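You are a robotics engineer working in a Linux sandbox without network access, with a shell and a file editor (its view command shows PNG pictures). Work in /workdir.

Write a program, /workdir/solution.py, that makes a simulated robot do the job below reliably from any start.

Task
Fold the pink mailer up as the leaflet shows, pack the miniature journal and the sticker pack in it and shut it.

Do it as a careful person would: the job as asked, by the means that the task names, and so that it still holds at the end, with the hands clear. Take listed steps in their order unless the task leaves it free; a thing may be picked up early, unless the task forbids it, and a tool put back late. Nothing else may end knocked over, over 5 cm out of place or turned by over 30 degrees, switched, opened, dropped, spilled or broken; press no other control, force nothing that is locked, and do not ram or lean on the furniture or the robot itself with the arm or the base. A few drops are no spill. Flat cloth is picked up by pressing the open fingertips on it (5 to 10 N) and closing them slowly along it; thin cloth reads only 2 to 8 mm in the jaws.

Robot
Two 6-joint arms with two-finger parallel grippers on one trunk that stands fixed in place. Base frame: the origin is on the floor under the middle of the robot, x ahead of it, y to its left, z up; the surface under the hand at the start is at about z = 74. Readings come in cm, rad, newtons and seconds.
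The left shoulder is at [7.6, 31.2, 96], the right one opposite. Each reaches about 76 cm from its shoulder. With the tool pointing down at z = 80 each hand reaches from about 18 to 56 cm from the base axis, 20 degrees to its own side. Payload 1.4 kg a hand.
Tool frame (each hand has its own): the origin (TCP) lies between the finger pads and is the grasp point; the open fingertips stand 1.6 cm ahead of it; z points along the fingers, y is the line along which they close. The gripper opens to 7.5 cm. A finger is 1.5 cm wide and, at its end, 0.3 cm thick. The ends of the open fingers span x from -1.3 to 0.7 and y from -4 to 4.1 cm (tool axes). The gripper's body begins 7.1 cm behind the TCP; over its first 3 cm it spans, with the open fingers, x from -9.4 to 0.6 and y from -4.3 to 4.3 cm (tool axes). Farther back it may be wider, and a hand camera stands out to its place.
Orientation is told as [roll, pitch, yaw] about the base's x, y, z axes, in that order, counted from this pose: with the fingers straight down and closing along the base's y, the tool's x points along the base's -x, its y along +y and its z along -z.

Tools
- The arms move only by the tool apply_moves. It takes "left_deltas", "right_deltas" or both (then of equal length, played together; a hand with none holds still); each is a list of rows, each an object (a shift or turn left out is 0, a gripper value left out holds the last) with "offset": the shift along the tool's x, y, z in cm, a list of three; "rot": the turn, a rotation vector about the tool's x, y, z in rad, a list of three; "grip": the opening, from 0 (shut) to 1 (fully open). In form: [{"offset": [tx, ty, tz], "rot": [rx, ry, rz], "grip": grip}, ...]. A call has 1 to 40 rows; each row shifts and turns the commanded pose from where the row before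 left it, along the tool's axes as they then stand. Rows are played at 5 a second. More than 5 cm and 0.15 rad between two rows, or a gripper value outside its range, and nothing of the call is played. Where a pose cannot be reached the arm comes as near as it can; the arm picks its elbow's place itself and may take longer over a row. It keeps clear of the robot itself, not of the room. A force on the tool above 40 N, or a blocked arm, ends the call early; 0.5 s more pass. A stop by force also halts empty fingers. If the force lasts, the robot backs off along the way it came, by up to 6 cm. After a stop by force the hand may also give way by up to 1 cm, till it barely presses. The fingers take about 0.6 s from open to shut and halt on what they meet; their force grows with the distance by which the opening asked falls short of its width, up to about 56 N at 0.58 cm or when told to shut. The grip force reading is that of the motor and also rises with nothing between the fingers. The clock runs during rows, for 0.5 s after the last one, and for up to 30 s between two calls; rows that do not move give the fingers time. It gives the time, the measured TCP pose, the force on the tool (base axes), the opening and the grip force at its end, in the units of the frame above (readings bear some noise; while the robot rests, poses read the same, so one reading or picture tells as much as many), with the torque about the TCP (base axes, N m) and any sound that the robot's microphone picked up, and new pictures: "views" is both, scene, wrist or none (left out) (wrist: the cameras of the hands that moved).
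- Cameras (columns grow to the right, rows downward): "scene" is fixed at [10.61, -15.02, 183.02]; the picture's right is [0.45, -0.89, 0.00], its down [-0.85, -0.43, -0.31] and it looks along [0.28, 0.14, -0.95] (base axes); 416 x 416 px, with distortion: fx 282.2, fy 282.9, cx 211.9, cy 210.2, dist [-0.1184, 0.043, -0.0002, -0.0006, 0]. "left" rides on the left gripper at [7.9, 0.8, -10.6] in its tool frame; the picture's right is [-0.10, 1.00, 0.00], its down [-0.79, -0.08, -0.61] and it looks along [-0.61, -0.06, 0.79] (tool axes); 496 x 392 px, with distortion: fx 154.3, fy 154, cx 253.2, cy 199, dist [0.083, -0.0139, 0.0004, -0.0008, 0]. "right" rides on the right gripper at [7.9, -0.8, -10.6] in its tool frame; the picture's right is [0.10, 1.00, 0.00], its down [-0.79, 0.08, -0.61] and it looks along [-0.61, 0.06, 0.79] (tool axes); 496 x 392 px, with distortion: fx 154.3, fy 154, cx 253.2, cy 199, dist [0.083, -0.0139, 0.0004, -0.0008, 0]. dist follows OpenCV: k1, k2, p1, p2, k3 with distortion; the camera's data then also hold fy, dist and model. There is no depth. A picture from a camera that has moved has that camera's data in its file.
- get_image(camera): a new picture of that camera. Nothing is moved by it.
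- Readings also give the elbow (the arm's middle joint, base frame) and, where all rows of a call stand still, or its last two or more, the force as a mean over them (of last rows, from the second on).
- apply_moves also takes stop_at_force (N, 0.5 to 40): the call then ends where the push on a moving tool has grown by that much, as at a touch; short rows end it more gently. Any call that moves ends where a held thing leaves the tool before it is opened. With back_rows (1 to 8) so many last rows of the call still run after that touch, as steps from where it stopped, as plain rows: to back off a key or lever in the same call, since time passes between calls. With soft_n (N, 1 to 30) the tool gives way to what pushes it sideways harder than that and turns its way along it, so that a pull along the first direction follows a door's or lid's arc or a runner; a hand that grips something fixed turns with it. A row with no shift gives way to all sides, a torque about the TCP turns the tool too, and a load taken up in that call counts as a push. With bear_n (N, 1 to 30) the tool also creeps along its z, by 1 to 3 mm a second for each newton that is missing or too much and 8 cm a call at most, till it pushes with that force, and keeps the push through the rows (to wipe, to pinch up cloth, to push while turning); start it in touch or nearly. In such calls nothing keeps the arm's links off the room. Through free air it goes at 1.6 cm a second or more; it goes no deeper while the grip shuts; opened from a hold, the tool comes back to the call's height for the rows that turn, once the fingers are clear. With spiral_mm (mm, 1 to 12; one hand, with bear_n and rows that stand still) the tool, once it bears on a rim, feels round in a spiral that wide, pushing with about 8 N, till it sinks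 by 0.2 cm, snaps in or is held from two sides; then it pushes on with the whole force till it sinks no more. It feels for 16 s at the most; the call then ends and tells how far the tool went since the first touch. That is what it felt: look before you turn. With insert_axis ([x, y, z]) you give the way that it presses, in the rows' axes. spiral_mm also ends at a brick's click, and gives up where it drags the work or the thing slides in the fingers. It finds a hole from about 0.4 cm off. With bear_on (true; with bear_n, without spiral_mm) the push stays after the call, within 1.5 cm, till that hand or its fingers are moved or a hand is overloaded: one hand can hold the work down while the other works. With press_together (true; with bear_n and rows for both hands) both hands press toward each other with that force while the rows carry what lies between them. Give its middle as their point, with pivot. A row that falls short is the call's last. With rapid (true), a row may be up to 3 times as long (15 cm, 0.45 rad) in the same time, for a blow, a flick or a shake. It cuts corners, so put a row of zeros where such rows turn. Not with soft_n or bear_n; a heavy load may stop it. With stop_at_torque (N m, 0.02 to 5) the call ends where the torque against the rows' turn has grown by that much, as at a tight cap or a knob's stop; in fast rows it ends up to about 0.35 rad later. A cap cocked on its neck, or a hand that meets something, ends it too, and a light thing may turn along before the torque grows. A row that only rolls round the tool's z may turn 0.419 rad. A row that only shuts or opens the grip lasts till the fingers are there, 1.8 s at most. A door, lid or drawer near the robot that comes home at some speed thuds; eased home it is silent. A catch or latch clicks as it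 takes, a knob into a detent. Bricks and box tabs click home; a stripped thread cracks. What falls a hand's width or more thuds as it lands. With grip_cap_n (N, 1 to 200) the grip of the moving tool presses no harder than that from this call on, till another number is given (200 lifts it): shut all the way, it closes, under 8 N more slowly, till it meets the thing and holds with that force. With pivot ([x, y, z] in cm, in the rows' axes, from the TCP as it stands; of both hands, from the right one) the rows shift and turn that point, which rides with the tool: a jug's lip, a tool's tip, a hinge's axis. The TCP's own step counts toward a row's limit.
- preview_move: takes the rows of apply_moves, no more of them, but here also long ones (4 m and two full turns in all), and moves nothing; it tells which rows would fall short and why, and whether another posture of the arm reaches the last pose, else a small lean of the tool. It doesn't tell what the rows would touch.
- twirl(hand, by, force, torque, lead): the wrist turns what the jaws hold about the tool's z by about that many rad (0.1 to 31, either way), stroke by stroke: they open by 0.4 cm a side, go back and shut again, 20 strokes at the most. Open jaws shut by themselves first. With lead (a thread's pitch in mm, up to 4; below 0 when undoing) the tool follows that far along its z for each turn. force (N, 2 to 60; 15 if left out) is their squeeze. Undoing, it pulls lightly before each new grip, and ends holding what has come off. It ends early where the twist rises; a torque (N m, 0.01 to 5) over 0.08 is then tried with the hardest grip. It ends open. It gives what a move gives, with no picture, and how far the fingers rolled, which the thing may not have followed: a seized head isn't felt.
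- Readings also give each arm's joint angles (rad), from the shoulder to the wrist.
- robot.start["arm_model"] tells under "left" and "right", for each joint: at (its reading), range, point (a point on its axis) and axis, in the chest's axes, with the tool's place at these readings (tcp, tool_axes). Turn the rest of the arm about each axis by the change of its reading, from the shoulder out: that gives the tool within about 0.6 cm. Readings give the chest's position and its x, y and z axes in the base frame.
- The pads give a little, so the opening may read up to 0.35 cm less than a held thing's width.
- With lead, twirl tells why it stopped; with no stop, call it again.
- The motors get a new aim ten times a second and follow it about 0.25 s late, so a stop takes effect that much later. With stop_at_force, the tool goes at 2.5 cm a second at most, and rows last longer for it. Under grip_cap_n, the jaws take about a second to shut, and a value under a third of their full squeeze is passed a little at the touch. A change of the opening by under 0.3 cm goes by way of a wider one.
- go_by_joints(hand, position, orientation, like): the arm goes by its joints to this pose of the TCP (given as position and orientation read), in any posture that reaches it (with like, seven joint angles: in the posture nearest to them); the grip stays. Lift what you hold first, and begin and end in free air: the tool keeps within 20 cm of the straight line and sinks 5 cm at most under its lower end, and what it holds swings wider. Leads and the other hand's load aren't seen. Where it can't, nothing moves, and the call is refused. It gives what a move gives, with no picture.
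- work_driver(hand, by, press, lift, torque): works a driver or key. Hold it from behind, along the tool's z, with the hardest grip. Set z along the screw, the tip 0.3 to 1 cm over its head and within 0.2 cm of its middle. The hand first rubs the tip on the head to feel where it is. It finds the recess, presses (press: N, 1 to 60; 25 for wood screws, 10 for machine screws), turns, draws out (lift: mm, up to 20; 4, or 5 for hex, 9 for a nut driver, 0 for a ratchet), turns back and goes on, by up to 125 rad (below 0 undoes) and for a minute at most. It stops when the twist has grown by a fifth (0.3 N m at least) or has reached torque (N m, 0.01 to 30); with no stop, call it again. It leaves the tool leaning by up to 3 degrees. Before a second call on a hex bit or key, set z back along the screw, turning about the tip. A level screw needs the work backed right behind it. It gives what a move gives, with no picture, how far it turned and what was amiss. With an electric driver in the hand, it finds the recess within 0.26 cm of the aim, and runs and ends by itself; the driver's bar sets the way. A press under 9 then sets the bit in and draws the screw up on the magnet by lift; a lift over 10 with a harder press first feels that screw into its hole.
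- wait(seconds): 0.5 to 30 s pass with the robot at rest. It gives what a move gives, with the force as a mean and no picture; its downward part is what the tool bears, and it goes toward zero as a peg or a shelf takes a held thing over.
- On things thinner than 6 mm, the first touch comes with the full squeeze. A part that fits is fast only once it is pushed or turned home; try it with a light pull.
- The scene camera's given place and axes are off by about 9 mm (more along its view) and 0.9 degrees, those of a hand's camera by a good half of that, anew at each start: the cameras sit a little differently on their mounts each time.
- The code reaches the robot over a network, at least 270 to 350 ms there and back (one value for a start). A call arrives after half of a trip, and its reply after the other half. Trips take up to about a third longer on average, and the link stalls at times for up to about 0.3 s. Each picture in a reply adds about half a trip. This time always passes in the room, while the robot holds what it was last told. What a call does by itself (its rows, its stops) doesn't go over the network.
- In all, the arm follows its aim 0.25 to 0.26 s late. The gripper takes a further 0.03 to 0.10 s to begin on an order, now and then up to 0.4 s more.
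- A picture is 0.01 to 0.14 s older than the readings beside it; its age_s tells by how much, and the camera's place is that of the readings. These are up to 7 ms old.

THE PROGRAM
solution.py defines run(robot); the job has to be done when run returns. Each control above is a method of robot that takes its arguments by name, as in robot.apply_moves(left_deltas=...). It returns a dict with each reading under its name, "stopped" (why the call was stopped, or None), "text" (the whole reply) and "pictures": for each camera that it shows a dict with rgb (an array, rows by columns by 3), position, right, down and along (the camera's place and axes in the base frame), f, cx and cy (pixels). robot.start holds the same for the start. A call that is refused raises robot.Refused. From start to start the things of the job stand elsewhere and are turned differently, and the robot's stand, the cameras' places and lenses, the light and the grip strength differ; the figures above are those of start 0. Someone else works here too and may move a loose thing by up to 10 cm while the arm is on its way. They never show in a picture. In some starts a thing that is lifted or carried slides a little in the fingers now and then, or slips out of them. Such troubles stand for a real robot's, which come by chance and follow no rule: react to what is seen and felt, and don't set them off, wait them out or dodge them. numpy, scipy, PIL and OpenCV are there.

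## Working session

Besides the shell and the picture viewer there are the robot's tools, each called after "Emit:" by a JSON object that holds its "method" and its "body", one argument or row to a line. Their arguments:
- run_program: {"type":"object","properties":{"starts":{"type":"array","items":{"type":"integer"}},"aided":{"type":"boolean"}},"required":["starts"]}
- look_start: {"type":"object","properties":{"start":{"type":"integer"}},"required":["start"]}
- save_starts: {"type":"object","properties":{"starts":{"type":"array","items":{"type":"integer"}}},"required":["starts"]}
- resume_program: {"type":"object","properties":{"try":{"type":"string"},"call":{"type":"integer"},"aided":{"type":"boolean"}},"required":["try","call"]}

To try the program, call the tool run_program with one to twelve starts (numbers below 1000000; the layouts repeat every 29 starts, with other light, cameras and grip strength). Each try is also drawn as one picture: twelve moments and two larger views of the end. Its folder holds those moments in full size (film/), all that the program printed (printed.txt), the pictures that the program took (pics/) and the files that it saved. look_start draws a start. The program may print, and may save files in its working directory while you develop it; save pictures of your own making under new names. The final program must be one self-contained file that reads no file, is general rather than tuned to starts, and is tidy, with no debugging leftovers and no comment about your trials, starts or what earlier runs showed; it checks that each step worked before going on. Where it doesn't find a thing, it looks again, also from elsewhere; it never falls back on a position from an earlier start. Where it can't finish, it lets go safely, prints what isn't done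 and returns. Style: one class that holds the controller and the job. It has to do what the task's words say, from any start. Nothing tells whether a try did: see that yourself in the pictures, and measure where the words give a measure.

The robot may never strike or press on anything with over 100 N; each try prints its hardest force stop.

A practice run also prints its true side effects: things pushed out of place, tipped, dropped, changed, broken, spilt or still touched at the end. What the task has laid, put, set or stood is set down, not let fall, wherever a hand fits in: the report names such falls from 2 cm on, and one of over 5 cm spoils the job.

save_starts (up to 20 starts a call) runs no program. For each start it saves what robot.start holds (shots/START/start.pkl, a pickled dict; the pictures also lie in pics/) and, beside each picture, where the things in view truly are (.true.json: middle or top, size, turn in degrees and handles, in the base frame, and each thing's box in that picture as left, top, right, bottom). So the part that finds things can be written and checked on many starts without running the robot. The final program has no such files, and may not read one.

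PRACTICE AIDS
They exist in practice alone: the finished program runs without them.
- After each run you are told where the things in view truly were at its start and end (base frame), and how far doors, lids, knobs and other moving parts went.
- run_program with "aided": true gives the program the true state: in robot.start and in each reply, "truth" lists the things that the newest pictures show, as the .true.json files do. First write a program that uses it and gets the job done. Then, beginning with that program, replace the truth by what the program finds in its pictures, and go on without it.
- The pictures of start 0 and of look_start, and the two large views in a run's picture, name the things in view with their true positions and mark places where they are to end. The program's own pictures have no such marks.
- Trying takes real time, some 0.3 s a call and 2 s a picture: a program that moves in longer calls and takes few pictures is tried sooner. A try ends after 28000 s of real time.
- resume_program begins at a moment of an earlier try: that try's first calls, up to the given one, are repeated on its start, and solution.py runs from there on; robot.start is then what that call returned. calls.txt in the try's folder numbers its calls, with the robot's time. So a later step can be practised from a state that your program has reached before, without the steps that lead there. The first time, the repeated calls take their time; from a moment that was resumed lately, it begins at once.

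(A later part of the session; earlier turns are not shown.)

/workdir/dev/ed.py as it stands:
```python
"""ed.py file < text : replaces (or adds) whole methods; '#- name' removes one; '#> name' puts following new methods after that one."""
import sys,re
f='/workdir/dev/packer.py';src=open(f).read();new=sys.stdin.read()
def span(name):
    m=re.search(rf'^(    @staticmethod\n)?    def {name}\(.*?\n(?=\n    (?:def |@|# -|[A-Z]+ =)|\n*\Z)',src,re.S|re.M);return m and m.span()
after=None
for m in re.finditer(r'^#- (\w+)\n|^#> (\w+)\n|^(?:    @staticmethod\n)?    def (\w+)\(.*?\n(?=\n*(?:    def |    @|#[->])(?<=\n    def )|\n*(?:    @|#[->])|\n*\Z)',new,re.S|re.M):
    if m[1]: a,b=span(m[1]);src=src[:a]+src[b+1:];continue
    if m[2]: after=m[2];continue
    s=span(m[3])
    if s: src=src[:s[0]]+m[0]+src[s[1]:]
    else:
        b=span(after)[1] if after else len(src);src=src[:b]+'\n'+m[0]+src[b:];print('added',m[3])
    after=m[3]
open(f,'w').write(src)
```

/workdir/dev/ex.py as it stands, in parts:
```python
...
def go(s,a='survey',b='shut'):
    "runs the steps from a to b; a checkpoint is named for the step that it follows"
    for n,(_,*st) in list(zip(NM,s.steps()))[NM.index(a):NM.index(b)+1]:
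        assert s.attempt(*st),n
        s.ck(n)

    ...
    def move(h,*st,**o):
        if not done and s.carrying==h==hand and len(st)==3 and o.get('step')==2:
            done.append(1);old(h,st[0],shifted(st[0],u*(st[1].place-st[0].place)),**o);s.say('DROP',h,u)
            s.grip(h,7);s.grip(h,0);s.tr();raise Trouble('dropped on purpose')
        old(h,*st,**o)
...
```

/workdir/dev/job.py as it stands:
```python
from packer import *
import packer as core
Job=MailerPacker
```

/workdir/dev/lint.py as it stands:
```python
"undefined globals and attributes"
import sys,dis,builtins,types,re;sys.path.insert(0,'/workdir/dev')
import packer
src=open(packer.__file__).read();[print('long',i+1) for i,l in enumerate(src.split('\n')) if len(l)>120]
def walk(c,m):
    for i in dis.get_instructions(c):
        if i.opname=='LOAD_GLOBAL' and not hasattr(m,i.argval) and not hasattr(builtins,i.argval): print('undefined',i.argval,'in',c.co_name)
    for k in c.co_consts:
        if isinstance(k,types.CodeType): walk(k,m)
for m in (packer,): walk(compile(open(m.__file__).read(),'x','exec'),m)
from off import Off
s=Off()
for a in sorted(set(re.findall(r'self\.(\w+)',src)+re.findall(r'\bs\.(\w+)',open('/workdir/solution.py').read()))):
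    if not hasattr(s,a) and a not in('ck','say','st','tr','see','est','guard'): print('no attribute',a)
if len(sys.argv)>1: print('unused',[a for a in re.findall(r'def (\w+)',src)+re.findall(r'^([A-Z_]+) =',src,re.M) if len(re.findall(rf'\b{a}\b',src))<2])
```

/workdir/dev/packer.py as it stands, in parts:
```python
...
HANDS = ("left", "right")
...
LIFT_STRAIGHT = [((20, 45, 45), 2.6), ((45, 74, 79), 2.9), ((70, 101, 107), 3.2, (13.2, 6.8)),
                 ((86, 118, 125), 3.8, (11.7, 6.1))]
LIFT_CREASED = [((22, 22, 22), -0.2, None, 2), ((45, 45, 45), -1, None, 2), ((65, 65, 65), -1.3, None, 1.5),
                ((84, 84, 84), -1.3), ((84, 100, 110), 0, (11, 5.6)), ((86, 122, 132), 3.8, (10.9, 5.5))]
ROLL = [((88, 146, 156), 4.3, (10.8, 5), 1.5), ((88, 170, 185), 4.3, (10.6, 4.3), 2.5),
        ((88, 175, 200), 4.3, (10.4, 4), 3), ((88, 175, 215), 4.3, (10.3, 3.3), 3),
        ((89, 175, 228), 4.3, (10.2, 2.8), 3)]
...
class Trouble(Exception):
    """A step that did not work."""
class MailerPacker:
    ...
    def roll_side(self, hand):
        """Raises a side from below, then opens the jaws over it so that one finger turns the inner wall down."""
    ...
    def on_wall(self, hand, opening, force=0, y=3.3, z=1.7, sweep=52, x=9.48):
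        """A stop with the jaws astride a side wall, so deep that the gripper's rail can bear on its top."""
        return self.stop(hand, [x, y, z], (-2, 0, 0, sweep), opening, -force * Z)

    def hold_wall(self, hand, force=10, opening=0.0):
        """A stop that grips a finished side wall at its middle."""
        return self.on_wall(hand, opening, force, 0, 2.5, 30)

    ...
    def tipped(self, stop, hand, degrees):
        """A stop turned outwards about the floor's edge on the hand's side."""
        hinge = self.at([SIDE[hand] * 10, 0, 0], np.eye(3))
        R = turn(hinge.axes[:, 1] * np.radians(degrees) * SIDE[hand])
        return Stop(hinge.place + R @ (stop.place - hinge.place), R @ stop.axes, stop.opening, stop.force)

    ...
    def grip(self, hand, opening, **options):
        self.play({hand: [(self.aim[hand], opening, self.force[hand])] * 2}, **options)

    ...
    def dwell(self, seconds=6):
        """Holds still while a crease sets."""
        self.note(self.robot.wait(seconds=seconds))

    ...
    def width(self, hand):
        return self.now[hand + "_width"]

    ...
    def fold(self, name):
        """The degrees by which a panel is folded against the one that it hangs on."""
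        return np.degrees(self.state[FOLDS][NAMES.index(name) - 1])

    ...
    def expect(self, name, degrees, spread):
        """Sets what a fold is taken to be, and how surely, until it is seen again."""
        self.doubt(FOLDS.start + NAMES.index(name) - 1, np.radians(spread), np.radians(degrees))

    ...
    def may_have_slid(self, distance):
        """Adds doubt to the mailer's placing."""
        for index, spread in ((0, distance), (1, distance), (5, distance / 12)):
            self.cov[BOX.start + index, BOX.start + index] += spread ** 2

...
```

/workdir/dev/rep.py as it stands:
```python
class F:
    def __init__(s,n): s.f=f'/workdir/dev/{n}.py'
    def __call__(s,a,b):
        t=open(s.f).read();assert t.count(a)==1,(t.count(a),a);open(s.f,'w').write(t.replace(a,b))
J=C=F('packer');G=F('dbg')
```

```bash
cd /workdir; W=190 dev/R 106_start124 "CK sideL" "TROUBLE the mailer" | grep -v fold_ear | head -70
```

```text
[270] CK sideL t 635.3
[271] hold_side:640 L(-9.5 -0.9 10.0) w4.96/0.0 | F=86
[272] hold_side:641 L(-9.7 0.1 2.6) w4.96/0.1 | B=84
[273] hold_side:642 L(-9.4 0.1 2.4) w0.88/52.1 | Li=93
[274] hold_side:643 L(-9.4 0.1 2.4) w0.88/52.4
[275] hold_side:647 L(-9.1 0.2 2.6) e(0.3 0.3 0.1) w0.86/52.2 | M(38.9 -1.2 0.2 -92.0 1.0)
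[276] hold_side:648 L(-9.2 -0.3 2.3) e(0.3 -0.3 -0.2) f(-1 0 -9) w0.86/51.9
[278] track glance:1085 r 0.97 (39.1 -0.3 0.0 -89.7) F=89~1 B=84~1 lid=3~1 Lw=16~1
[283] dwell
[289] dwell
[292] track glance:1085 r 0.92 (38.9 -0.3 0.0 -89.4) F=91~1 B=82~1 lid=4~2 Lw=16~1 Rfe=85~15 Rbe=85~15 Rw=2~3
[293] roll_side:701 L(-10.0 -0.2 2.5) f(1 1 -3) w0.86/52.0 | M(38.4 -0.9 1.1 -91.0 6.0) Lt=86
[294] roll_side:702 R(23.7 -1.8 0.9) e(0.1 -0.3 -0.0)
[295] roll_side:703 R(19.8 -1.6 1.4) e(0.3 -0.1 0.1) f(-3 1 -1) | Ro=4
[296] roll_side:705 L(-9.6 -0.4 2.1) e(-0.1 -0.4 -0.4) f(0 0 -12) w0.88/52.4 | M(38.5 -1.2 0.2 -91.0 0.0) Ro=12 Rt=8 Ri=7
[297] roll_side:709 R(18.0 -1.3 4.7) e(0.2 0.2 0.4) f(-3 2 -1) | Ro=28
[298] roll_side:709 R(15.2 -1.5 7.7) f(-3 1 0) | Ro=55 Ri=5
[299] roll_side:709 R(12.2 -1.8 8.1) f(-2 1 -1) w3.42/0.1 | Ro=85 Rt=5
[300] roll_side:709 R(10.3 -1.8 7.6) e(0.6 -0.3 -0.4) f(-4 2 -3) w5.28/0.2 | Rt=22 Ri=12
[301] roll_side:709 R(8.5 -1.6 6.8) e(0.3 -0.1 0.1) f(-3 1 -4) w6.16/0.0 | Rt=58
[302] roll_side:709 R(8.0 -1.6 5.2) f(0 0 -3) w5.76/0.5 | Rt=87
[303] roll_side:710 R(8.2 -1.5 3.0) f(0 0 -2) w3.82/1.1 | Rt=92 Ri=48
[304] seat_tabs:733 R(8.7 3.1 1.9) e(0.2 -0.5 -0.2) f(0 2 -1) w2.86/5.2 | Ri=69
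[305] TEXT stopped in row 9 (right hand): the held thing left the tool; the commanded pose is now the measured one
[306] TEXT stopped in row 2 (right hand): the held thing left the tool; the commanded pose is now the measured one
[307] TEXT stopped in row 1 (right hand): the held thing left the tool; the commanded pose is now the measured one
[308] TEXT stopped in row 2 (right hand): the held thing left the tool; the commanded pose is now the measured one
[309] TEXT stopped in row 1 (right hand): the held thing left the tool; the commanded pose is now the measured one
[310] TEXT stopped in row 2 (right hand): the held thing left the tool; the commanded pose is now the measured one
[311] TEXT stopped in row 1 (right hand): the held thing left the tool; the commanded pose is now the measured one
[312] TEXT stopped in row 2 (right hand): the held thing left the tool; the commanded pose is now the measured one
[312] play:1284 L(-9.5 0.1 2.4) w0.86/52.7 R(9.6 3.7 2.2) w1.22/5.9 | M(38.9 -1.3 0.2 -90.0 0.0) Rt=69 Ri=109
[312] play:1284 L(-9.5 0.1 2.4) w0.86/52.7 R(9.6 3.7 2.2) w1.22/5.9
[312] play:1284 L(-9.5 0.1 2.4) w0.86/52.7 R(9.6 3.7 2.2) w1.22/5.9
[312] play:1284 L(-9.5 0.1 2.4) w0.86/52.7 R(9.6 3.7 2.2) w1.22/5.9
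[312] seat_tabs:735 R(9.6 3.7 2.2) w1.22/5.9
[312] TROUBLE a move ended early (stopped in row 2 (right hand): the held thing left the tool; the commanded pose is now the measured one) ['build_side:610', 'seat_tabs:735']
[312]  TRUE M(38.9 -1.3 0.2 -90.0 0.0) J(43.5 43.0 0.9 88.0 0.0) P(40.7 -43.0 0.8 89.0 0.0) B=85 Lt=86 Li=94 Lw=14 Rt=69 Ri=109
[313] TEXT stopped in row 1 (right hand): the held thing left the tool; the commanded pose is now the measured one
[314] TEXT stopped in row 2 (right hand): the held thing left the tool; the commanded pose is now the measured one
[315] TEXT stopped in row 1 (right hand): the held thing left the tool; the commanded pose is now the measured one
[316] TEXT stopped in row 1 (right hand): the held thing left the tool; the commanded pose is now the measured one
[317] TEXT stopped in row 1 (right hand): the held thing left the tool; the commanded pose is now the measured one
[318] play:1284 L(-9.4 0.2 2.5) w0.86/52.3 R(9.6 3.7 2.3) w0.92/14.4
[318] play:1284 L(-9.4 0.2 2.5) w0.86/52.3 R(9.6 3.7 2.3) w0.92/14.4
[318] play:1284 L(-9.4 0.2 2.5) w0.86/52.3 R(9.6 3.7 2.3) w0.92/14.4
[318] back_off:314 L(-9.4 0.2 2.5) w0.86/52.3
[319] release:1192 L(-9.4 0.1 2.4) w2.88/0.1 | F=86
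[320] back_off:317 L(-9.3 -4.1 9.1) w2.88/0.0
[321] back_off:314 R(9.5 3.7 2.4) f(0 1 -2) w0.96/4.4
[322] release:1192 R(9.6 3.7 2.4) f(0 1 -2) w2.96/0.1 | M(39.1 -2.0 0.1 -91.0 0.0) Ri=90
[323] back_off:317 R(9.3 -2.6 7.0) f(0 -2 2) w2.96/0.4 | M(34.3 -2.1 2.3 -101.0 13.0) Rt=66 Ri=87
[324] step_aside:324 L(-21.0 -0.9 12.0)
[325] step_aside:324 R(21.3 -0.8 11.5) e(0.3 0.2 -0.5) f(0 -1 2) w1.14/52.6 | M(29.2 -16.2 13.7 -63.0 39.0) Rt=72 Ri=102
[327] track glance:1085 l 0.0 (38.9 -0.3 0.0 -89.4) F=91~2 B=82~2 lid=4~3 Lw=16~1 Rfe=85~15 Rbe=85~15 Ro=45~20 Rt=45~20 Ri=45~20 Rw=2~3
[328] track glance:1085 r 0.0 (38.9 -0.3 0.0 -89.4) F=91~2 B=82~2 lid=4~3 Lw=16~1 Rfe=85~15 Rbe=85~15 Ro=45~20 Rt=45~20 Ri=45~20 Rw=2~3
[330] track glance:1085 l 0.0 (38.9 -0.3 0.0 -89.4) F=91~3 B=82~3 lid=4~4 Lw=16~1 Rfe=85~15 Rbe=85~15 Ro=45~20 Rt=45~20 Ri=45~20 Rw=2~3
[331] track glance:1085 r 0.44 (32.4 -1.2 0.1 -85.0) F=86~0 B=86~2 lid=6~3 Lw=16~1 Rfe=85~15 Rbe=85~15 Ro=52~2 Rt=20~6 Ri=31~13 Rw=0~3
[333] track glance:1085 l 0.0 (32.4 -1.2 0.1 -85.0) F=86~2 B=86~3 lid=6~3 Lw=16~1 Rfe=85~15 Rbe=85~15 Ro=52~2 Rt=20~6 Ri=31~13 Rw=0~3
[334] track glance:1085 r 0.14 (32.4 -1.2 0.1 -85.0) F=86~2 B=86~3 lid=6~3 Lw=16~1 Rfe=85~15 Rbe=85~15 Ro=52~2 Rt=20~6 Ri=31~13 Rw=0~3
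[334] TROUBLE the mailer does not look as it should ['build_side:591', 'inspect:90', 'inspect:1080']
```

```bash
cd /workdir; grep -E "^\[(24[0-9]|25[0-9]|26[0-2])\]" runs/106_start19/log.txt | cut -c1-170; grep -n "def release" -A14 dev/packer.py; grep -n "def let_go" -A14 dev/packer.py;  sed -n '/def grip(self/,/def joint_miss/p' dev/packer.py | head -130
```

```text
[240] . roll_side:709 L(-7.5 -1.5 5.2) f(-1 -0 -2) w5.81/0.3 | Lbe=98 Lt=76 Li=25
[241] . roll_side:710 L(-7.5 -1.5 3.1) e(0.7 0.1 0.2) f(-1 0 -2) w3.96/1.2 | Lbe=91 Li=65
[242] . seat_tabs:733 L(-7.7 3.2 2.1) e(0.8 -0.4 0.0) f(-1 3 -2) w3.63/1.2 | Li=73
[243] TEXT stopped in row 9 (left hand): the held thing left the tool; the commanded pose is now the measured one
[244] . play:1284 L(-9.4 3.4 2.3) w0.99/2.1 R(5.2 -6.1 2.3) e(0.3 -0.0 -0.3) f(-0 -0 -15) w0.20/57.4 | M(39.2 -0.3 0.2 -92.0 0.0) Lt=70 Li=110
[244] . seat_tabs:735 L(-9.4 3.4 2.3) w0.99/2.1 | 
[245] . seat_tabs:736 L(-9.4 3.4 2.3) w0.86/52.5 | 
[246] . seat_tabs:740 L(-9.5 2.8 1.5) e(0.0 -0.5 -0.2) f(-0 1 -13) w1.58/0.6 | Li=107
[247] . seat_tabs:741 L(-9.4 2.9 1.5) e(0.1 -0.4 -0.2) f(-1 0 -12) w0.86/57.3 | Li=111
[248] . seat_tabs:742 L(-9.4 2.9 1.5) e(0.1 -0.4 -0.2) f(-0 0 -13) w0.92/7.0 | 
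[249] . seat_tabs:743 L(-9.3 2.9 1.5) e(0.2 -0.4 -0.2) f(-0 1 -14) w1.65/0.6 | 
[250] . seat_tabs:740 L(-9.2 3.0 1.6) e(0.3 -0.3 -0.1) f(-0 1 -14) w1.65/0.3 | 
[251] . seat_tabs:741 L(-9.4 3.0 1.6) e(0.0 -0.3 -0.1) f(-0 0 -13) w0.86/57.0 | 
[252] . seat_tabs:742 L(-9.4 3.0 1.5) e(0.0 -0.3 -0.2) f(-0 0 -13) w0.96/7.0 | 
[253] . seat_tabs:743 L(-9.2 2.9 1.5) e(0.3 -0.4 -0.1) f(-1 0 -13) w1.55/0.1 | 
[254] . seat_tabs:740 L(-9.3 2.7 1.4) e(0.2 -0.6 -0.3) f(-1 1 -17) w1.58/0.1 | Li=108
[255] TEXT stopped in row 1 (left hand): the force on the tool passed its limit at 40 N (the readings are from after the stop); the commanded pose is now the measured one
[256] . play:1284 L(-9.4 2.7 1.1) e(0.1 -0.6 -0.6) f(-1 0 -16) w0.86/52.4 R(5.2 -5.9 2.3) e(0.4 0.1 -0.3) f(-0 -1 -14) w0.20/57.4 | Li=112
[256] . seat_tabs:741 L(-9.4 2.7 1.1) e(0.1 -0.6 -0.6) f(-1 0 -16) w0.86/52.4 | 
[257] . seat_tabs:742 L(-9.5 2.6 1.1) e(-0.0 -0.7 -0.6) f(-0 1 -17) w0.92/8.0 | Lt=72 Li=108
[258] TEXT heard: click, click
[258] . seat_tabs:743 L(-9.3 2.8 1.2) e(0.1 -0.5 -0.5) f(-0 2 -18) w1.55/0.5 | Lt=86 Li=94
[258] CK lockL t 591.7 real 637 M(39.3 -0.3 0.1 -92.0 0.0) J(43.0 43.4 0.9 -90.0 0.0) P(41.8 -42.5 0.8 -92.0 0.0) F=86 B=84 Lfe=90 Lbe=90 Lo=90 Lt=86 Li=94 Lw=14
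[259] . finish_side:757 L(-9.3 2.8 1.2) e(0.2 -0.5 -0.5) f(-0 2 -23) w1.55/0.0 | Lt=89 Li=91
[260] . dwell | Lt=92 Li=88
[261] . finish_side:759 L(-9.7 -0.3 2.1) e(-0.2 -0.3 -0.4) f(-0 -1 2) w1.55/0.1 | Lt=89
[262] . let_go:1218 L(-9.7 -0.5 2.0) e(-0.2 -0.5 -0.4) f(-0 -0 2) w4.95/0.1 | 
1188:    def release(self, hand, opening):
1189-        """Opens the jaws and lifts the cap on their force."""
1190-        self.carrying = None
1191-        self.heading[hand] *= 0
1192-        self.grip(hand, opening, grip_cap_n=200)
1193-
1194-    def press(self, hand, spot, tilt, force, above=1.5):
1195-        """Holds the card down at a spot."""
1196-        self.move(hand, self.stop(hand, [*spot, above], tilt, ground=True), step=2.5)
1197-        self.move(hand, *self.pressing(hand, spot, tilt, force))
1198-
1199-    def pressing(self, hand, spot, tilt, force):
1200-        """Stops that set the shut fingertips on the card and build up a force."""
1201-        return [self.stop(hand, [*spot, z], tilt, 0, np.multiply(force, share), True)
1202-                for z, share in ((0.3, 0), (CARD, 0), (CARD, 0.3), (CARD, 0.7), (CARD, 1))]
1215:    def let_go(self, hand, opening=5, height=9):
1216-        """Opens the jaws and draws a hand back along its fingers, up to a height over the table."""
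1217-        place, R = self.aimed(hand)
1218-        self.move(hand, Stop(place, R), Stop(place, R, opening), Stop(place, R))
1219-        self.move(hand, Stop(place + R[:, 2] * (self.state[BOX][2] + height - place[2]) / R[2, 2], R), step=2.5)
1220-
1221-    def dwell(self, seconds=6):
1222-        """Holds still while a crease sets."""
1223-        self.note(self.robot.wait(seconds=seconds))
1224-
1225-    def settle(self, hand, tolerance):
1226-        """Takes out what the joints' friction has left of a move."""
1227-        for _ in range(4):
1228-            if np.linalg.norm(self.aimed(hand)[0] - self.where(hand)[0]) <= tolerance:
1229-                return
    def grip(self, hand, opening, **options):
        self.play({hand: [(self.aim[hand], opening, self.force[hand])] * 2}, **options)

    def release(self, hand, opening):
        """Opens the jaws and lifts the cap on their force."""
        self.carrying = None
        self.heading[hand] *= 0
        self.grip(hand, opening, grip_cap_n=200)

    def press(self, hand, spot, tilt, force, above=1.5):
        """Holds the card down at a spot."""
        self.move(hand, self.stop(hand, [*spot, above], tilt, ground=True), step=2.5)
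        self.move(hand, *self.pressing(hand, spot, tilt, force))

    def pressing(self, hand, spot, tilt, force):
        """Stops that set the shut fingertips on the card and build up a force."""
        return [self.stop(hand, [*spot, z], tilt, 0, np.multiply(force, share), True)
                for z, share in ((0.3, 0), (CARD, 0), (CARD, 0.3), (CARD, 0.7), (CARD, 1))]

    def touch_down(self, hand, stop, above):
        """Lowers a hand towards a stop below the table's top, then aims at a height above where it has come to rest."""
        self.move(hand, stop, step=0.45)
        self.move(hand, stop._replace(place=np.r_[stop.place[:2], self.where(hand)[0][2] + above]))

    def rise(self, hand, height):
        """Takes the force off and lifts a hand straight up to a height over the table."""
        place, R = self.aimed(hand)
        top = np.r_[place[:2], self.state[BOX][2] + height]
        self.move(hand, Stop(place, R), Stop(place + 0.5 * Z, R), Stop(top, R), step=2.5)

    def let_go(self, hand, opening=5, height=9):
        """Opens the jaws and draws a hand back along its fingers, up to a height over the table."""
        place, R = self.aimed(hand)
        self.move(hand, Stop(place, R), Stop(place, R, opening), Stop(place, R))
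        self.move(hand, Stop(place + R[:, 2] * (self.state[BOX][2] + height - place[2]) / R[2, 2], R), step=2.5)

    def dwell(self, seconds=6):
        """Holds still while a crease sets."""
        self.note(self.robot.wait(seconds=seconds))

    def settle(self, hand, tolerance):
        """Takes out what the joints' friction has left of a move."""
        for _ in range(4):
            if np.linalg.norm(self.aimed(hand)[0] - self.where(hand)[0]) <= tolerance:
                return
            miss = self.joint_miss(hand)
            back = (miss * self.heading[hand] < 0.9 * np.abs(miss)) & (np.abs(miss) > 0.004)
            self.heading[hand] = np.where(back, np.sign(miss), self.heading[hand])
            self.trim[hand] = np.where(back, 0, np.clip(self.trim[hand] + miss, -0.025, 0.025))
            self.play({hand: [(self.aim[hand], self.opening[hand], self.force[hand])]})

    # ---------------------------------------------------------------- driving the soft arms

    def line_tracks(self, stops, step):
        """Rows that lead the fingertips of one or both hands, in step, in straight lines through their stops."""
        last = {hand: Stop(*self.aimed(hand), self.opening[hand], self.force[hand]) for hand in stops}
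        tracks, legs = {hand: [] for hand in stops}, list(zip(*stops.values()))
        for leg in legs:
            ways = {hand: (stop.place - last[hand].place, turn_of(last[hand].axes.T @ stop.axes))
                    for hand, stop in zip(stops, leg)}
            length = max(np.linalg.norm(shift) for shift, _ in ways.values())
            count = int(np.ceil(max(1, length / step, *(np.linalg.norm(twist) / 0.075 for _, twist in ways.values()))))
            shares = np.cumsum([1] * count + [0.5, 0.2] * int(leg is legs[-1] and length / count > 1.05))
            for (hand, (shift, twist)), stop in zip(ways.items(), leg):
                old, track = last[hand], tracks[hand]
                last[hand] = stop = stop._replace(opening=old.opening) if stop.opening is None else stop
                for u in shares / shares[-1]:
                    pose = old.place + shift * u, old.axes @ turn(twist * u)
                    q = self.posture(hand, pose, track[-1][0] if track else self.aim[hand])
                    track.append((q, (1 - u) * old.opening + u * stop.opening, (1 - u) * old.force + u * stop.force))
        return tracks

    def joint_track(self, hand, stop):
        """Rows that turn all joints evenly to a stop."""
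        goal = self.inverse(hand, stop)
        if goal is None:
            goal = self.posture(hand, stop, READY)
        start, opening = self.aim[hand], self.opening[hand] if stop.opening is None else stop.opening
        rates = [self.forward(hand, start + (goal - start) * u)[2] @ (goal - start) for u in np.linspace(0, 1, 5)]
        need = max(max(np.linalg.norm(rate[:3]) / 3.0, np.linalg.norm(rate[3:]) / 0.1) for rate in rates)
        shares = np.cumsum([0.4] + [1] * int(np.ceil(need)) + [0.5, 0.2, 0.05])
        return [(start + (goal - start) * share, opening, np.zeros(3)) for share in shares / shares[-1]]

    def play(self, tracks, resumes=RESUMES, **options):
        """Plays rows of (motor angles, opening, force) for one or both hands."""
        count, done = max(map(len, tracks.values())), 0
        while done < count or any(self.behind[hand] for hand in tracks):
            rows, first = {hand + "_deltas": [] for hand in tracks}, done
            for _ in range(40):
                if done < count or any(self.behind[hand] for hand in tracks):
                    for hand, track in tracks.items():
                        this, following = track[min(done, len(track) - 1)], track[min(done + 1, len(track) - 1)]
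                        q = this[0] + JOINT_LAG * (following[0] - this[0])
                        rows[hand + "_deltas"].append(self.row(hand, q, *this[1:]))
                    done += 1
            self.note(self.robot.apply_moves(**rows, **options))
            shortfall = "".join(f"{key}: {value}" for key, value in self.now.items() if "out of reach" in key)
            reason = self.now["stopped"] or shortfall
            if reason:
                return self.play(self.rows_left(tracks, first, reason, resumes), resumes=resumes - 1, **options)

    def note(self, reply):
        """Keeps a call's readings and what was heard during it."""
        self.now = reply
        self.sounds += re.findall("click|thud", str(reply.get("heard")))

    def rows_left(self, tracks, first, reason, resumes):
        """What remains to play after a stop that did no harm: card leaving open jaws, or a jolt of a hand at rest."""
        everything = {hand: [(self.aim[hand], self.opening[hand], self.force[hand])] for hand in HANDS} | tracks
        for hand in HANDS if self.now["stopped"] else tracks:
            self.aim[hand], self.behind[hand], self.force[hand] = self.joints(hand), False, np.zeros(3)
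            self.sent[hand] = self.forward(hand, self.aim[hand])[:2]
        stop = re.search(r"stopped in row (\d+) \((\w+) hand", reason)
        if stop and resumes and stop[2] != self.carrying:
            rests = {hand: track[min(first + int(stop[1]), len(track)) - 1:] for hand, track in everything.items()}
            if "left the tool" in reason and resumes < RESUMES:
                self.note(self.robot.apply_moves(**{stop[2] + "_deltas": [dict(grip=grip_of(rests[stop[2]][0][1]))]}))
            if "left the tool" in reason or np.array_equal(everything[stop[2]][0][0], everything[stop[2]][-1][0]):
                return {hand: [(*rest[0][:2], rest[0][2] * share) for share in (0, 0.3, 0.7)] + rest
                        for hand, rest in rests.items()}
        for hand in set(HANDS) - set(tracks) if self.now["stopped"] else tracks:
            self.anchor(hand)
        raise Trouble(f"a move ended early ({reason})")

    def row(self, hand, q, opening, force):
        """The row that takes an arm's command on to a new aim, or as far that way as one row may go."""
        self.heading[hand] = np.clip(self.heading[hand] + (q - self.aim[hand]) / 0.005, -1, 1)
        self.trim[hand] *= np.exp(-np.abs(q - self.aim[hand]) / 0.05)
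        self.aim[hand], self.opening[hand], self.force[hand] = q, opening, force
        (tip0, R0), (tip1, R1) = self.sent[hand], self.forward(hand, q + self.lead(hand))[:2]
```

```bash
cd /workdir; W=200 dev/R 106_start16 "TROUBLE the left wall's" "TROUBLE a move" | grep -v "fold_ear" | head -50
```

```text
[285] TROUBLE the left wall's tabs did not click home ['build_side:610', 'seat_tabs:746']
[285]  TRUE M(39.9 -0.4 0.1 -91.0 0.0) P(43.2 -42.0 0.8 -92.0 0.0) F=87 B=83 Lt=70 Li=107 Lw=13
[286] back_off:314 R(4.8 -5.9 2.3) w0.20/54.1
[287] release:1192 R(4.6 -5.7 2.4) w2.21/0.1
[288] back_off:317 R(7.9 -6.2 9.7) w2.21/0.1
[289] back_off:314 L(-9.5 3.4 2.0) e(-0.0 0.1 0.4) f(1 2 -2) w1.55/0.1
[290] release:1192 L(-9.5 3.4 2.1) e(0.0 0.1 0.4) f(1 2 -2) w3.56/0.0
[291] back_off:317 L(-9.4 -2.8 6.7) w3.56/0.0
[292] step_aside:324 L(-21.1 -0.9 12.1)
[293] step_aside:324 R(21.2 -1.2 11.7) e(0.2 -0.2 -0.3)
[295] track glance:1085 l 0.72 (38.6 -1.6 0.2 -90.7) F=91~1 B=67~2 lid=2~3 Lfe=85~15 Lbe=85~15 Lo=39~2 Lt=45~14 Li=41~15 Lw=15~2
[296] track glance:1085 r 0.96 (38.5 -0.3 0.2 -91.0) F=91~1 B=81~1 lid=5~1 Lfe=85~15 Lbe=85~15 Lo=49~1 Lt=51~14 Li=43~15 Lw=9~2
[297] hold_front:625 R(17.0 -6.1 11.9) w4.95/0.0
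[298] hold_front:626 R(5.1 -6.1 10.7) e(0.1 -0.1 -0.3) f(1 0 2) w4.95/0.0
[299] hold_front:627 R(5.3 -6.3 2.3) e(0.3 -0.4 -0.3) w4.95/0.1
[300] hold_front:628 R(5.2 -6.3 2.4) f(0 0 2) w0.20/54.3 | M(39.6 -0.2 0.1 -92.0 0.0) Lfe=84 Lo=52 Lt=42 Li=66
[301] hold_front:629 R(5.2 -6.2 2.4) f(0 0 2) w0.20/54.2
[302] hold_front:635 R(5.5 -6.4 2.3) e(0.3 -0.3 -0.3) f(0 0 2) w0.20/54.1 | M(39.9 -0.2 0.2 -91.0 0.0)
[303] hold_front:636 R(5.7 -6.7 2.0) e(0.5 -0.6 -0.5) f(0 0 -15) w0.20/53.9
[305] track glance:1085 l 0.92 (38.8 0.0 0.2 -90.0) F=91~1 B=82~1 lid=3~2 Lfe=83~3 Lbe=85~15 Lt=50~13 Li=45~15 Lw=10~2
[307] track glance:1085 l 0.93 (38.9 0.0 0.2 -89.9) F=91~1 B=80~2 lid=1~2 Lfe=82~2 Lbe=77~3 Lt=50~13 Li=43~14 Lw=16~3
[308] roll_side:702 L(-23.6 -1.4 0.9)
[309] roll_side:703 L(-19.5 -1.4 1.5)
[310] roll_side:707 L(-17.6 -1.6 1.4)
[311] roll_side:709 L(-15.4 -1.5 3.0) e(0.4 0.0 0.7)
[312] roll_side:709 L(-13.5 -1.1 4.6) e(0.4 0.4 0.8) | Lo=54
[313] roll_side:709 L(-12.0 -1.2 5.3) e(0.2 0.3 0.5) | Lo=72
[314] roll_side:709 L(-10.6 -1.3 5.5) |
[315] roll_side:709 L(-10.9 -1.1 6.1) e(-0.2 0.4 -0.1) w1.19/0.1 | Lo=84
[316] roll_side:709 L(-9.3 -1.7 7.3) w5.25/0.1 | Lo=81
[317] roll_side:709 L(-8.7 -1.6 6.3) e(-0.5 -0.1 -0.4) f(2 0 -1) w6.17/0.3 | Lo=72
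[318] roll_side:709 L(-8.4 -1.6 4.9) e(-0.6 -0.1 -0.3) f(1 0 -3) w5.87/10.9 | Lbe=96 Lt=15 Li=99
[319] roll_side:710 L(-7.5 -1.5 4.4) e(0.7 0.0 1.5) f(2 5 -13) w5.35/52.6 | B=87 Lbe=122 Lt=-9 Li=120
[320] seat_tabs:733 L(-6.2 2.8 3.9) e(2.3 -0.8 1.8) f(-1 12 -10) w5.28/49.0 | M(43.1 -1.6 0.1 -96.0 0.0) F=83 B=92 Lfe=98 Lbe=130 Lw=-4
[321] seat_tabs:735 L(-6.2 2.9 4.1) e(3.3 -0.6 1.7) f(-2 13 -12) w5.25/46.7 | Lbe=124 Lw=2
[322] seat_tabs:736 L(-6.3 2.9 4.1) e(3.2 -0.5 1.7) f(-2 13 -12) w5.25/45.8
[323] seat_tabs:740 L(-6.3 2.4 3.0) e(3.2 -0.9 1.3) f(-3 12 -24) w5.18/43.1 | Li=123 Lw=-0
[324] seat_tabs:741 L(-6.4 2.4 2.9) e(3.1 -0.9 1.2) f(-3 11 -23) w5.12/51.2 | Lbe=120
[325] seat_tabs:742 L(-6.1 3.1 2.5) e(3.4 -0.2 0.8) f(-5 2 -15) w5.38/6.2 | Lt=7 Li=112 Lw=-3
[326] seat_tabs:743 L(-6.3 3.2 2.3) e(3.2 -0.1 0.6) f(-5 0 -14) w5.05/50.6 | Lbe=111 Lt=-7 Li=127 Lw=-0
[327] TEXT stopped in row 3 (left hand): the arm was blocked; the commanded pose is now the measured one
[328] seat_tabs:740 L(-6.3 3.6 2.7) w4.82/49.9 | Lbe=102 Li=130 Lw=2
[328] TROUBLE a move ended early (stopped in row 3 (left hand): the arm was blocked; the commanded pose is now the measured one) ['build_side:610', 'seat_tabs:740']
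```

```bash
cd /workdir; sed -n 1,125p dev/packer.py | grep -n -B3 -A14 "^LIFT_STRAIGHT"; grep -n "^RESUMES\|^ATTEMPTS" dev/packer.py; sed -n '/def inspect/,/def at(self/p' dev/packer.py
```

```text
79-
80-# Rows for rolling a side: where its three panels point, how far along the inner wall the inner fingertip lies,
81-# the x and z of the outer fingertip, and the push. A side whose top crease is bent is lifted by its outer wall.
82:LIFT_STRAIGHT = [((20, 45, 45), 2.6), ((45, 74, 79), 2.9), ((70, 101, 107), 3.2, (13.2, 6.8)),
83-                 ((86, 118, 125), 3.8, (11.7, 6.1))]
84-LIFT_CREASED = [((22, 22, 22), -0.2, None, 2), ((45, 45, 45), -1, None, 2), ((65, 65, 65), -1.3, None, 1.5),
85-                ((84, 84, 84), -1.3), ((84, 100, 110), 0, (11, 5.6)), ((86, 122, 132), 3.8, (10.9, 5.5))]
86-ROLL = [((88, 146, 156), 4.3, (10.8, 5), 1.5), ((88, 170, 185), 4.3, (10.6, 4.3), 2.5),
87-        ((88, 175, 200), 4.3, (10.4, 4), 3), ((88, 175, 215), 4.3, (10.3, 3.3), 3),
88-        ((89, 175, 228), 4.3, (10.2, 2.8), 3)]
89-
90-# Rows for shutting: the back wall's fold, the lid's lean, the flap's bend, how far along the flap the fingertip lies,
91-# the hand's tilt, the other finger's gap to the lid, and the push.
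92-SHUTTING = [(84, 3, 76, 4.1, 20, 0.8, (-0.3, -2.5)), (87, 10, 90, 3.9, 20, 0.5, (0.3, -3.5)),
93-            (90, 20, 105, 3.7, 25, 0.2, (1.8, -3.7)), (90, 36, 116, 3.5, 30, 0, (2.8, -4)),
94-            (90, 50, 120, 3.4, 36, 0, (3, -3.5)), (90, 60, 119, 3.2, 42, 0, (2.8, -3)),
95-            (90, 66, 116, 3, 42, 0, (2.6, -3)), (90, 70, 110, 2.8, 38, 0, (2, -2.5))]
96-
33:ATTEMPTS = 4  # of each step
34:RESUMES = 4  # of a move that is stopped harmlessly
    def inspect(self, slid, *hands, view=SIDE_VIEW):
        """Looks at the mailer with these hands' cameras, to learn its placing and its folds anew."""
        for doubt, (x, y, z, *tilt) in ((slid, view), (4, FRONT_VIEW), (6, SIDE_VIEW)):
            self.swing({hand: self.reaching(hand, [x, y, z], tilt) for hand in hands})
            self.may_have_slid(doubt)
            loose = [name in ("front", "back", "lid") and self.spread(name) > 0 for name in NAMES[1:]]
            self.cov[FOLDS, FOLDS] += np.radians(2) ** 2 * np.diag(loose)
            if max([self.glance(hand) for hand in hands]) > 0.6:
                return
        raise Trouble("the mailer does not look as it should")

    def glance(self, hand):
        """Tracks the mailer in a new picture; tells how well it fits."""
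        picture = self.snap(hand)
        return self.track(picture, guess=self.search(picture))

    def centre_tray(self):
        """Brings the open tray back to its place if it has been pushed away."""
        if self.failures:
            self.inspect(1, *HANDS, view=FRONT_VIEW)
        if self.astray() and self.lean() < 12:
            self.hold_front("left")
            self.let_go("left")
            self.inspect(1, *HANDS)

    # ---------------------------------------------------------------- stops

    def at(self, place, R, opening=None, force=(0, 0, 0)):
```

```bash
cd /workdir; python3 dev/ed.py job <<'E'
    def seat_tabs(self, hand):
        """Squeezes the rolled wall, then presses its top with the gripper's rail till the tabs click home."""
        self.sounds = []
        self.move(hand, self.on_wall(hand, 4, 0, -1.2, 2.8, 28, 8.3), self.on_wall(hand, 3.6, 0, 3.6, 2.1, x=8.5),
                  step=0.6)
        self.move(hand, self.on_wall(hand, 2.3, 0, 3.6, 2, x=9), self.on_wall(hand, 1.4, 0, 3.5, 2.4), step=0.15)
        self.grip(hand, 0)
        if not 0.6 < self.width(hand) < 2:
            raise Trouble(f"the {hand} wall did not roll over")
        for force, gap in ((15, 0.13), (17, 0.1), (17, 0.16), (20, 0.12), (20, 0.07), (22, 0.18)):
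            self.move(hand, self.on_wall(hand, 1.4, force / 2), self.on_wall(hand, 1.6, force))
            self.grip(hand, 0)
            self.grip(hand, 0, grip_cap_n=3)
            self.grip(hand, 1.6, grip_cap_n=200)
            if "click" not in self.sounds:
                self.guide_tabs(hand, gap)
            if "click" in self.sounds:
                return
        raise Trouble(f"the {hand} wall's tabs did not click home")

    def withdraw(self):
        """Sets down what is carried, lets go of the card, and takes both hands back and aside, the holding one last."""
        order = sorted(HANDS, key=lambda hand: (self.width(hand) > self.opening[hand] + 0.08, -self.force[hand][2]))
        for way_out in (self.set_down, self.back_off, self.step_aside):
            for hand in order:
                with suppress(Trouble, self.robot.Refused):
                    way_out(hand)
        self.may_have_slid(3)
E
cd dev; python3 - <<'E'
from rep import *
J('''    def finish_side(self, hand):
''','''    def guide_tabs(self, hand, gap):
        """Presses a wall's top while the jaws, a small gap wider than the wall, keep its tabs over their slots."""
        self.move(hand, self.on_wall(hand, 1.6, 10), self.on_wall(hand, 1.6, 0, 3.4, 2.2))
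        self.grip(hand, 0)
        snug = self.width(hand) + gap
        self.grip(hand, snug)
        settling = [self.on_wall(hand, snug, 0, 3.4, 2.2)] * 10
        self.move(hand, *settling, *[self.on_wall(hand, snug, force) for force in np.linspace(0, 20, 10)])
        self.dwell(2)
        self.grip(hand, 1.6)
        self.dwell(1.5)

    def finish_side(self, hand):
''')
J('''        ((89, 175, 228), 4.3, (10.2, 2.8), 3)]
''','''        ((89, 175, 228), 4.3, (10.2, 2.8), 3)]
ROLL_AGAIN = [((90, 100, 110), 0, (10.3, 5.4)), ((90, 125, 135), 3, (9.9, 5.2)), ((90, 150, 160), 3.1, (9.9, 4.8)),
              ((90, 170, 185), 3.2, (9.9, 4.3), 2), ((90, 175, 205), 3.5, (9.9, 3.7), 2.5),
              ((90, 175, 218), 3.9, (10, 3.1), 3), ROLL[-1]]
''')
J('''A side whose top crease is bent is lifted by its outer wall.
''','''A side whose top crease is bent is lifted by its outer wall;
# one that has been rolled before and has sprung back is kept upright by the outer finger.
''')
J('''        for name in (" outer", " top", " inner"):
            self.expect(hand + name, 45, 20)
        self.roll_side(hand)
''','''        self.roll_side(hand)
''')
J('''        if hand == "right":
            self.move("left", self.hold_wall("left", 2), self.tipped(''','''        rows = (LIFT_CREASED if hand == "left" or self.failures else LIFT_STRAIGHT) + ROLL
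        if self.fold(hand + " outer") > 30:
            rows = LIFT_CREASED[:-2] + ROLL_AGAIN
        for name in (" outer", " top", " inner"):
            self.expect(hand + name, 45, 20)
        if hand == "right":
            self.move("left", self.hold_wall("left", 2), self.tipped(''')
J('''        for row in (LIFT_CREASED if hand == "left" or self.failures else LIFT_STRAIGHT) + ROLL[:2]:
''','''        for row in rows[:-3]:
''')
J('''for row in ROLL[2:]], step=0.6)
''','''for row in rows[-3:]], step=0.6)
        if self.width(hand) > self.opening[hand] + 0.7:
            raise Trouble(f"the {hand} wall has jammed in the jaws")
''')
E
cd ..; python3 dev/lint.py 1; cat >> dev/ex.py <<'E'

def spoiler(s):
    "the first seating of each side fails"
    old=s.seat_tabs
    def seat(h):
        if s.failures: return old(h)
        s.move(h,s.on_wall(h,4,0,-1.2,2.8,28,8.3),s.on_wall(h,3.6,0,3.6,2.1,x=8.5),step=.6)
        s.move(h,s.on_wall(h,2.3,0,3.6,2,x=9),s.on_wall(h,1.4,0,3.5,2.6),step=.15);s.grip(h,0);s.dwell(30);s.grip(h,1.6)
        raise Trouble('spoilt on purpose')
    s.__class__.seat_tabs=lambda self,h:seat(h)
E
dev/F <<'E'
def exp(s): spoiler(s);go(s)
E
```

```text
unused ['__init__', 'run']
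```

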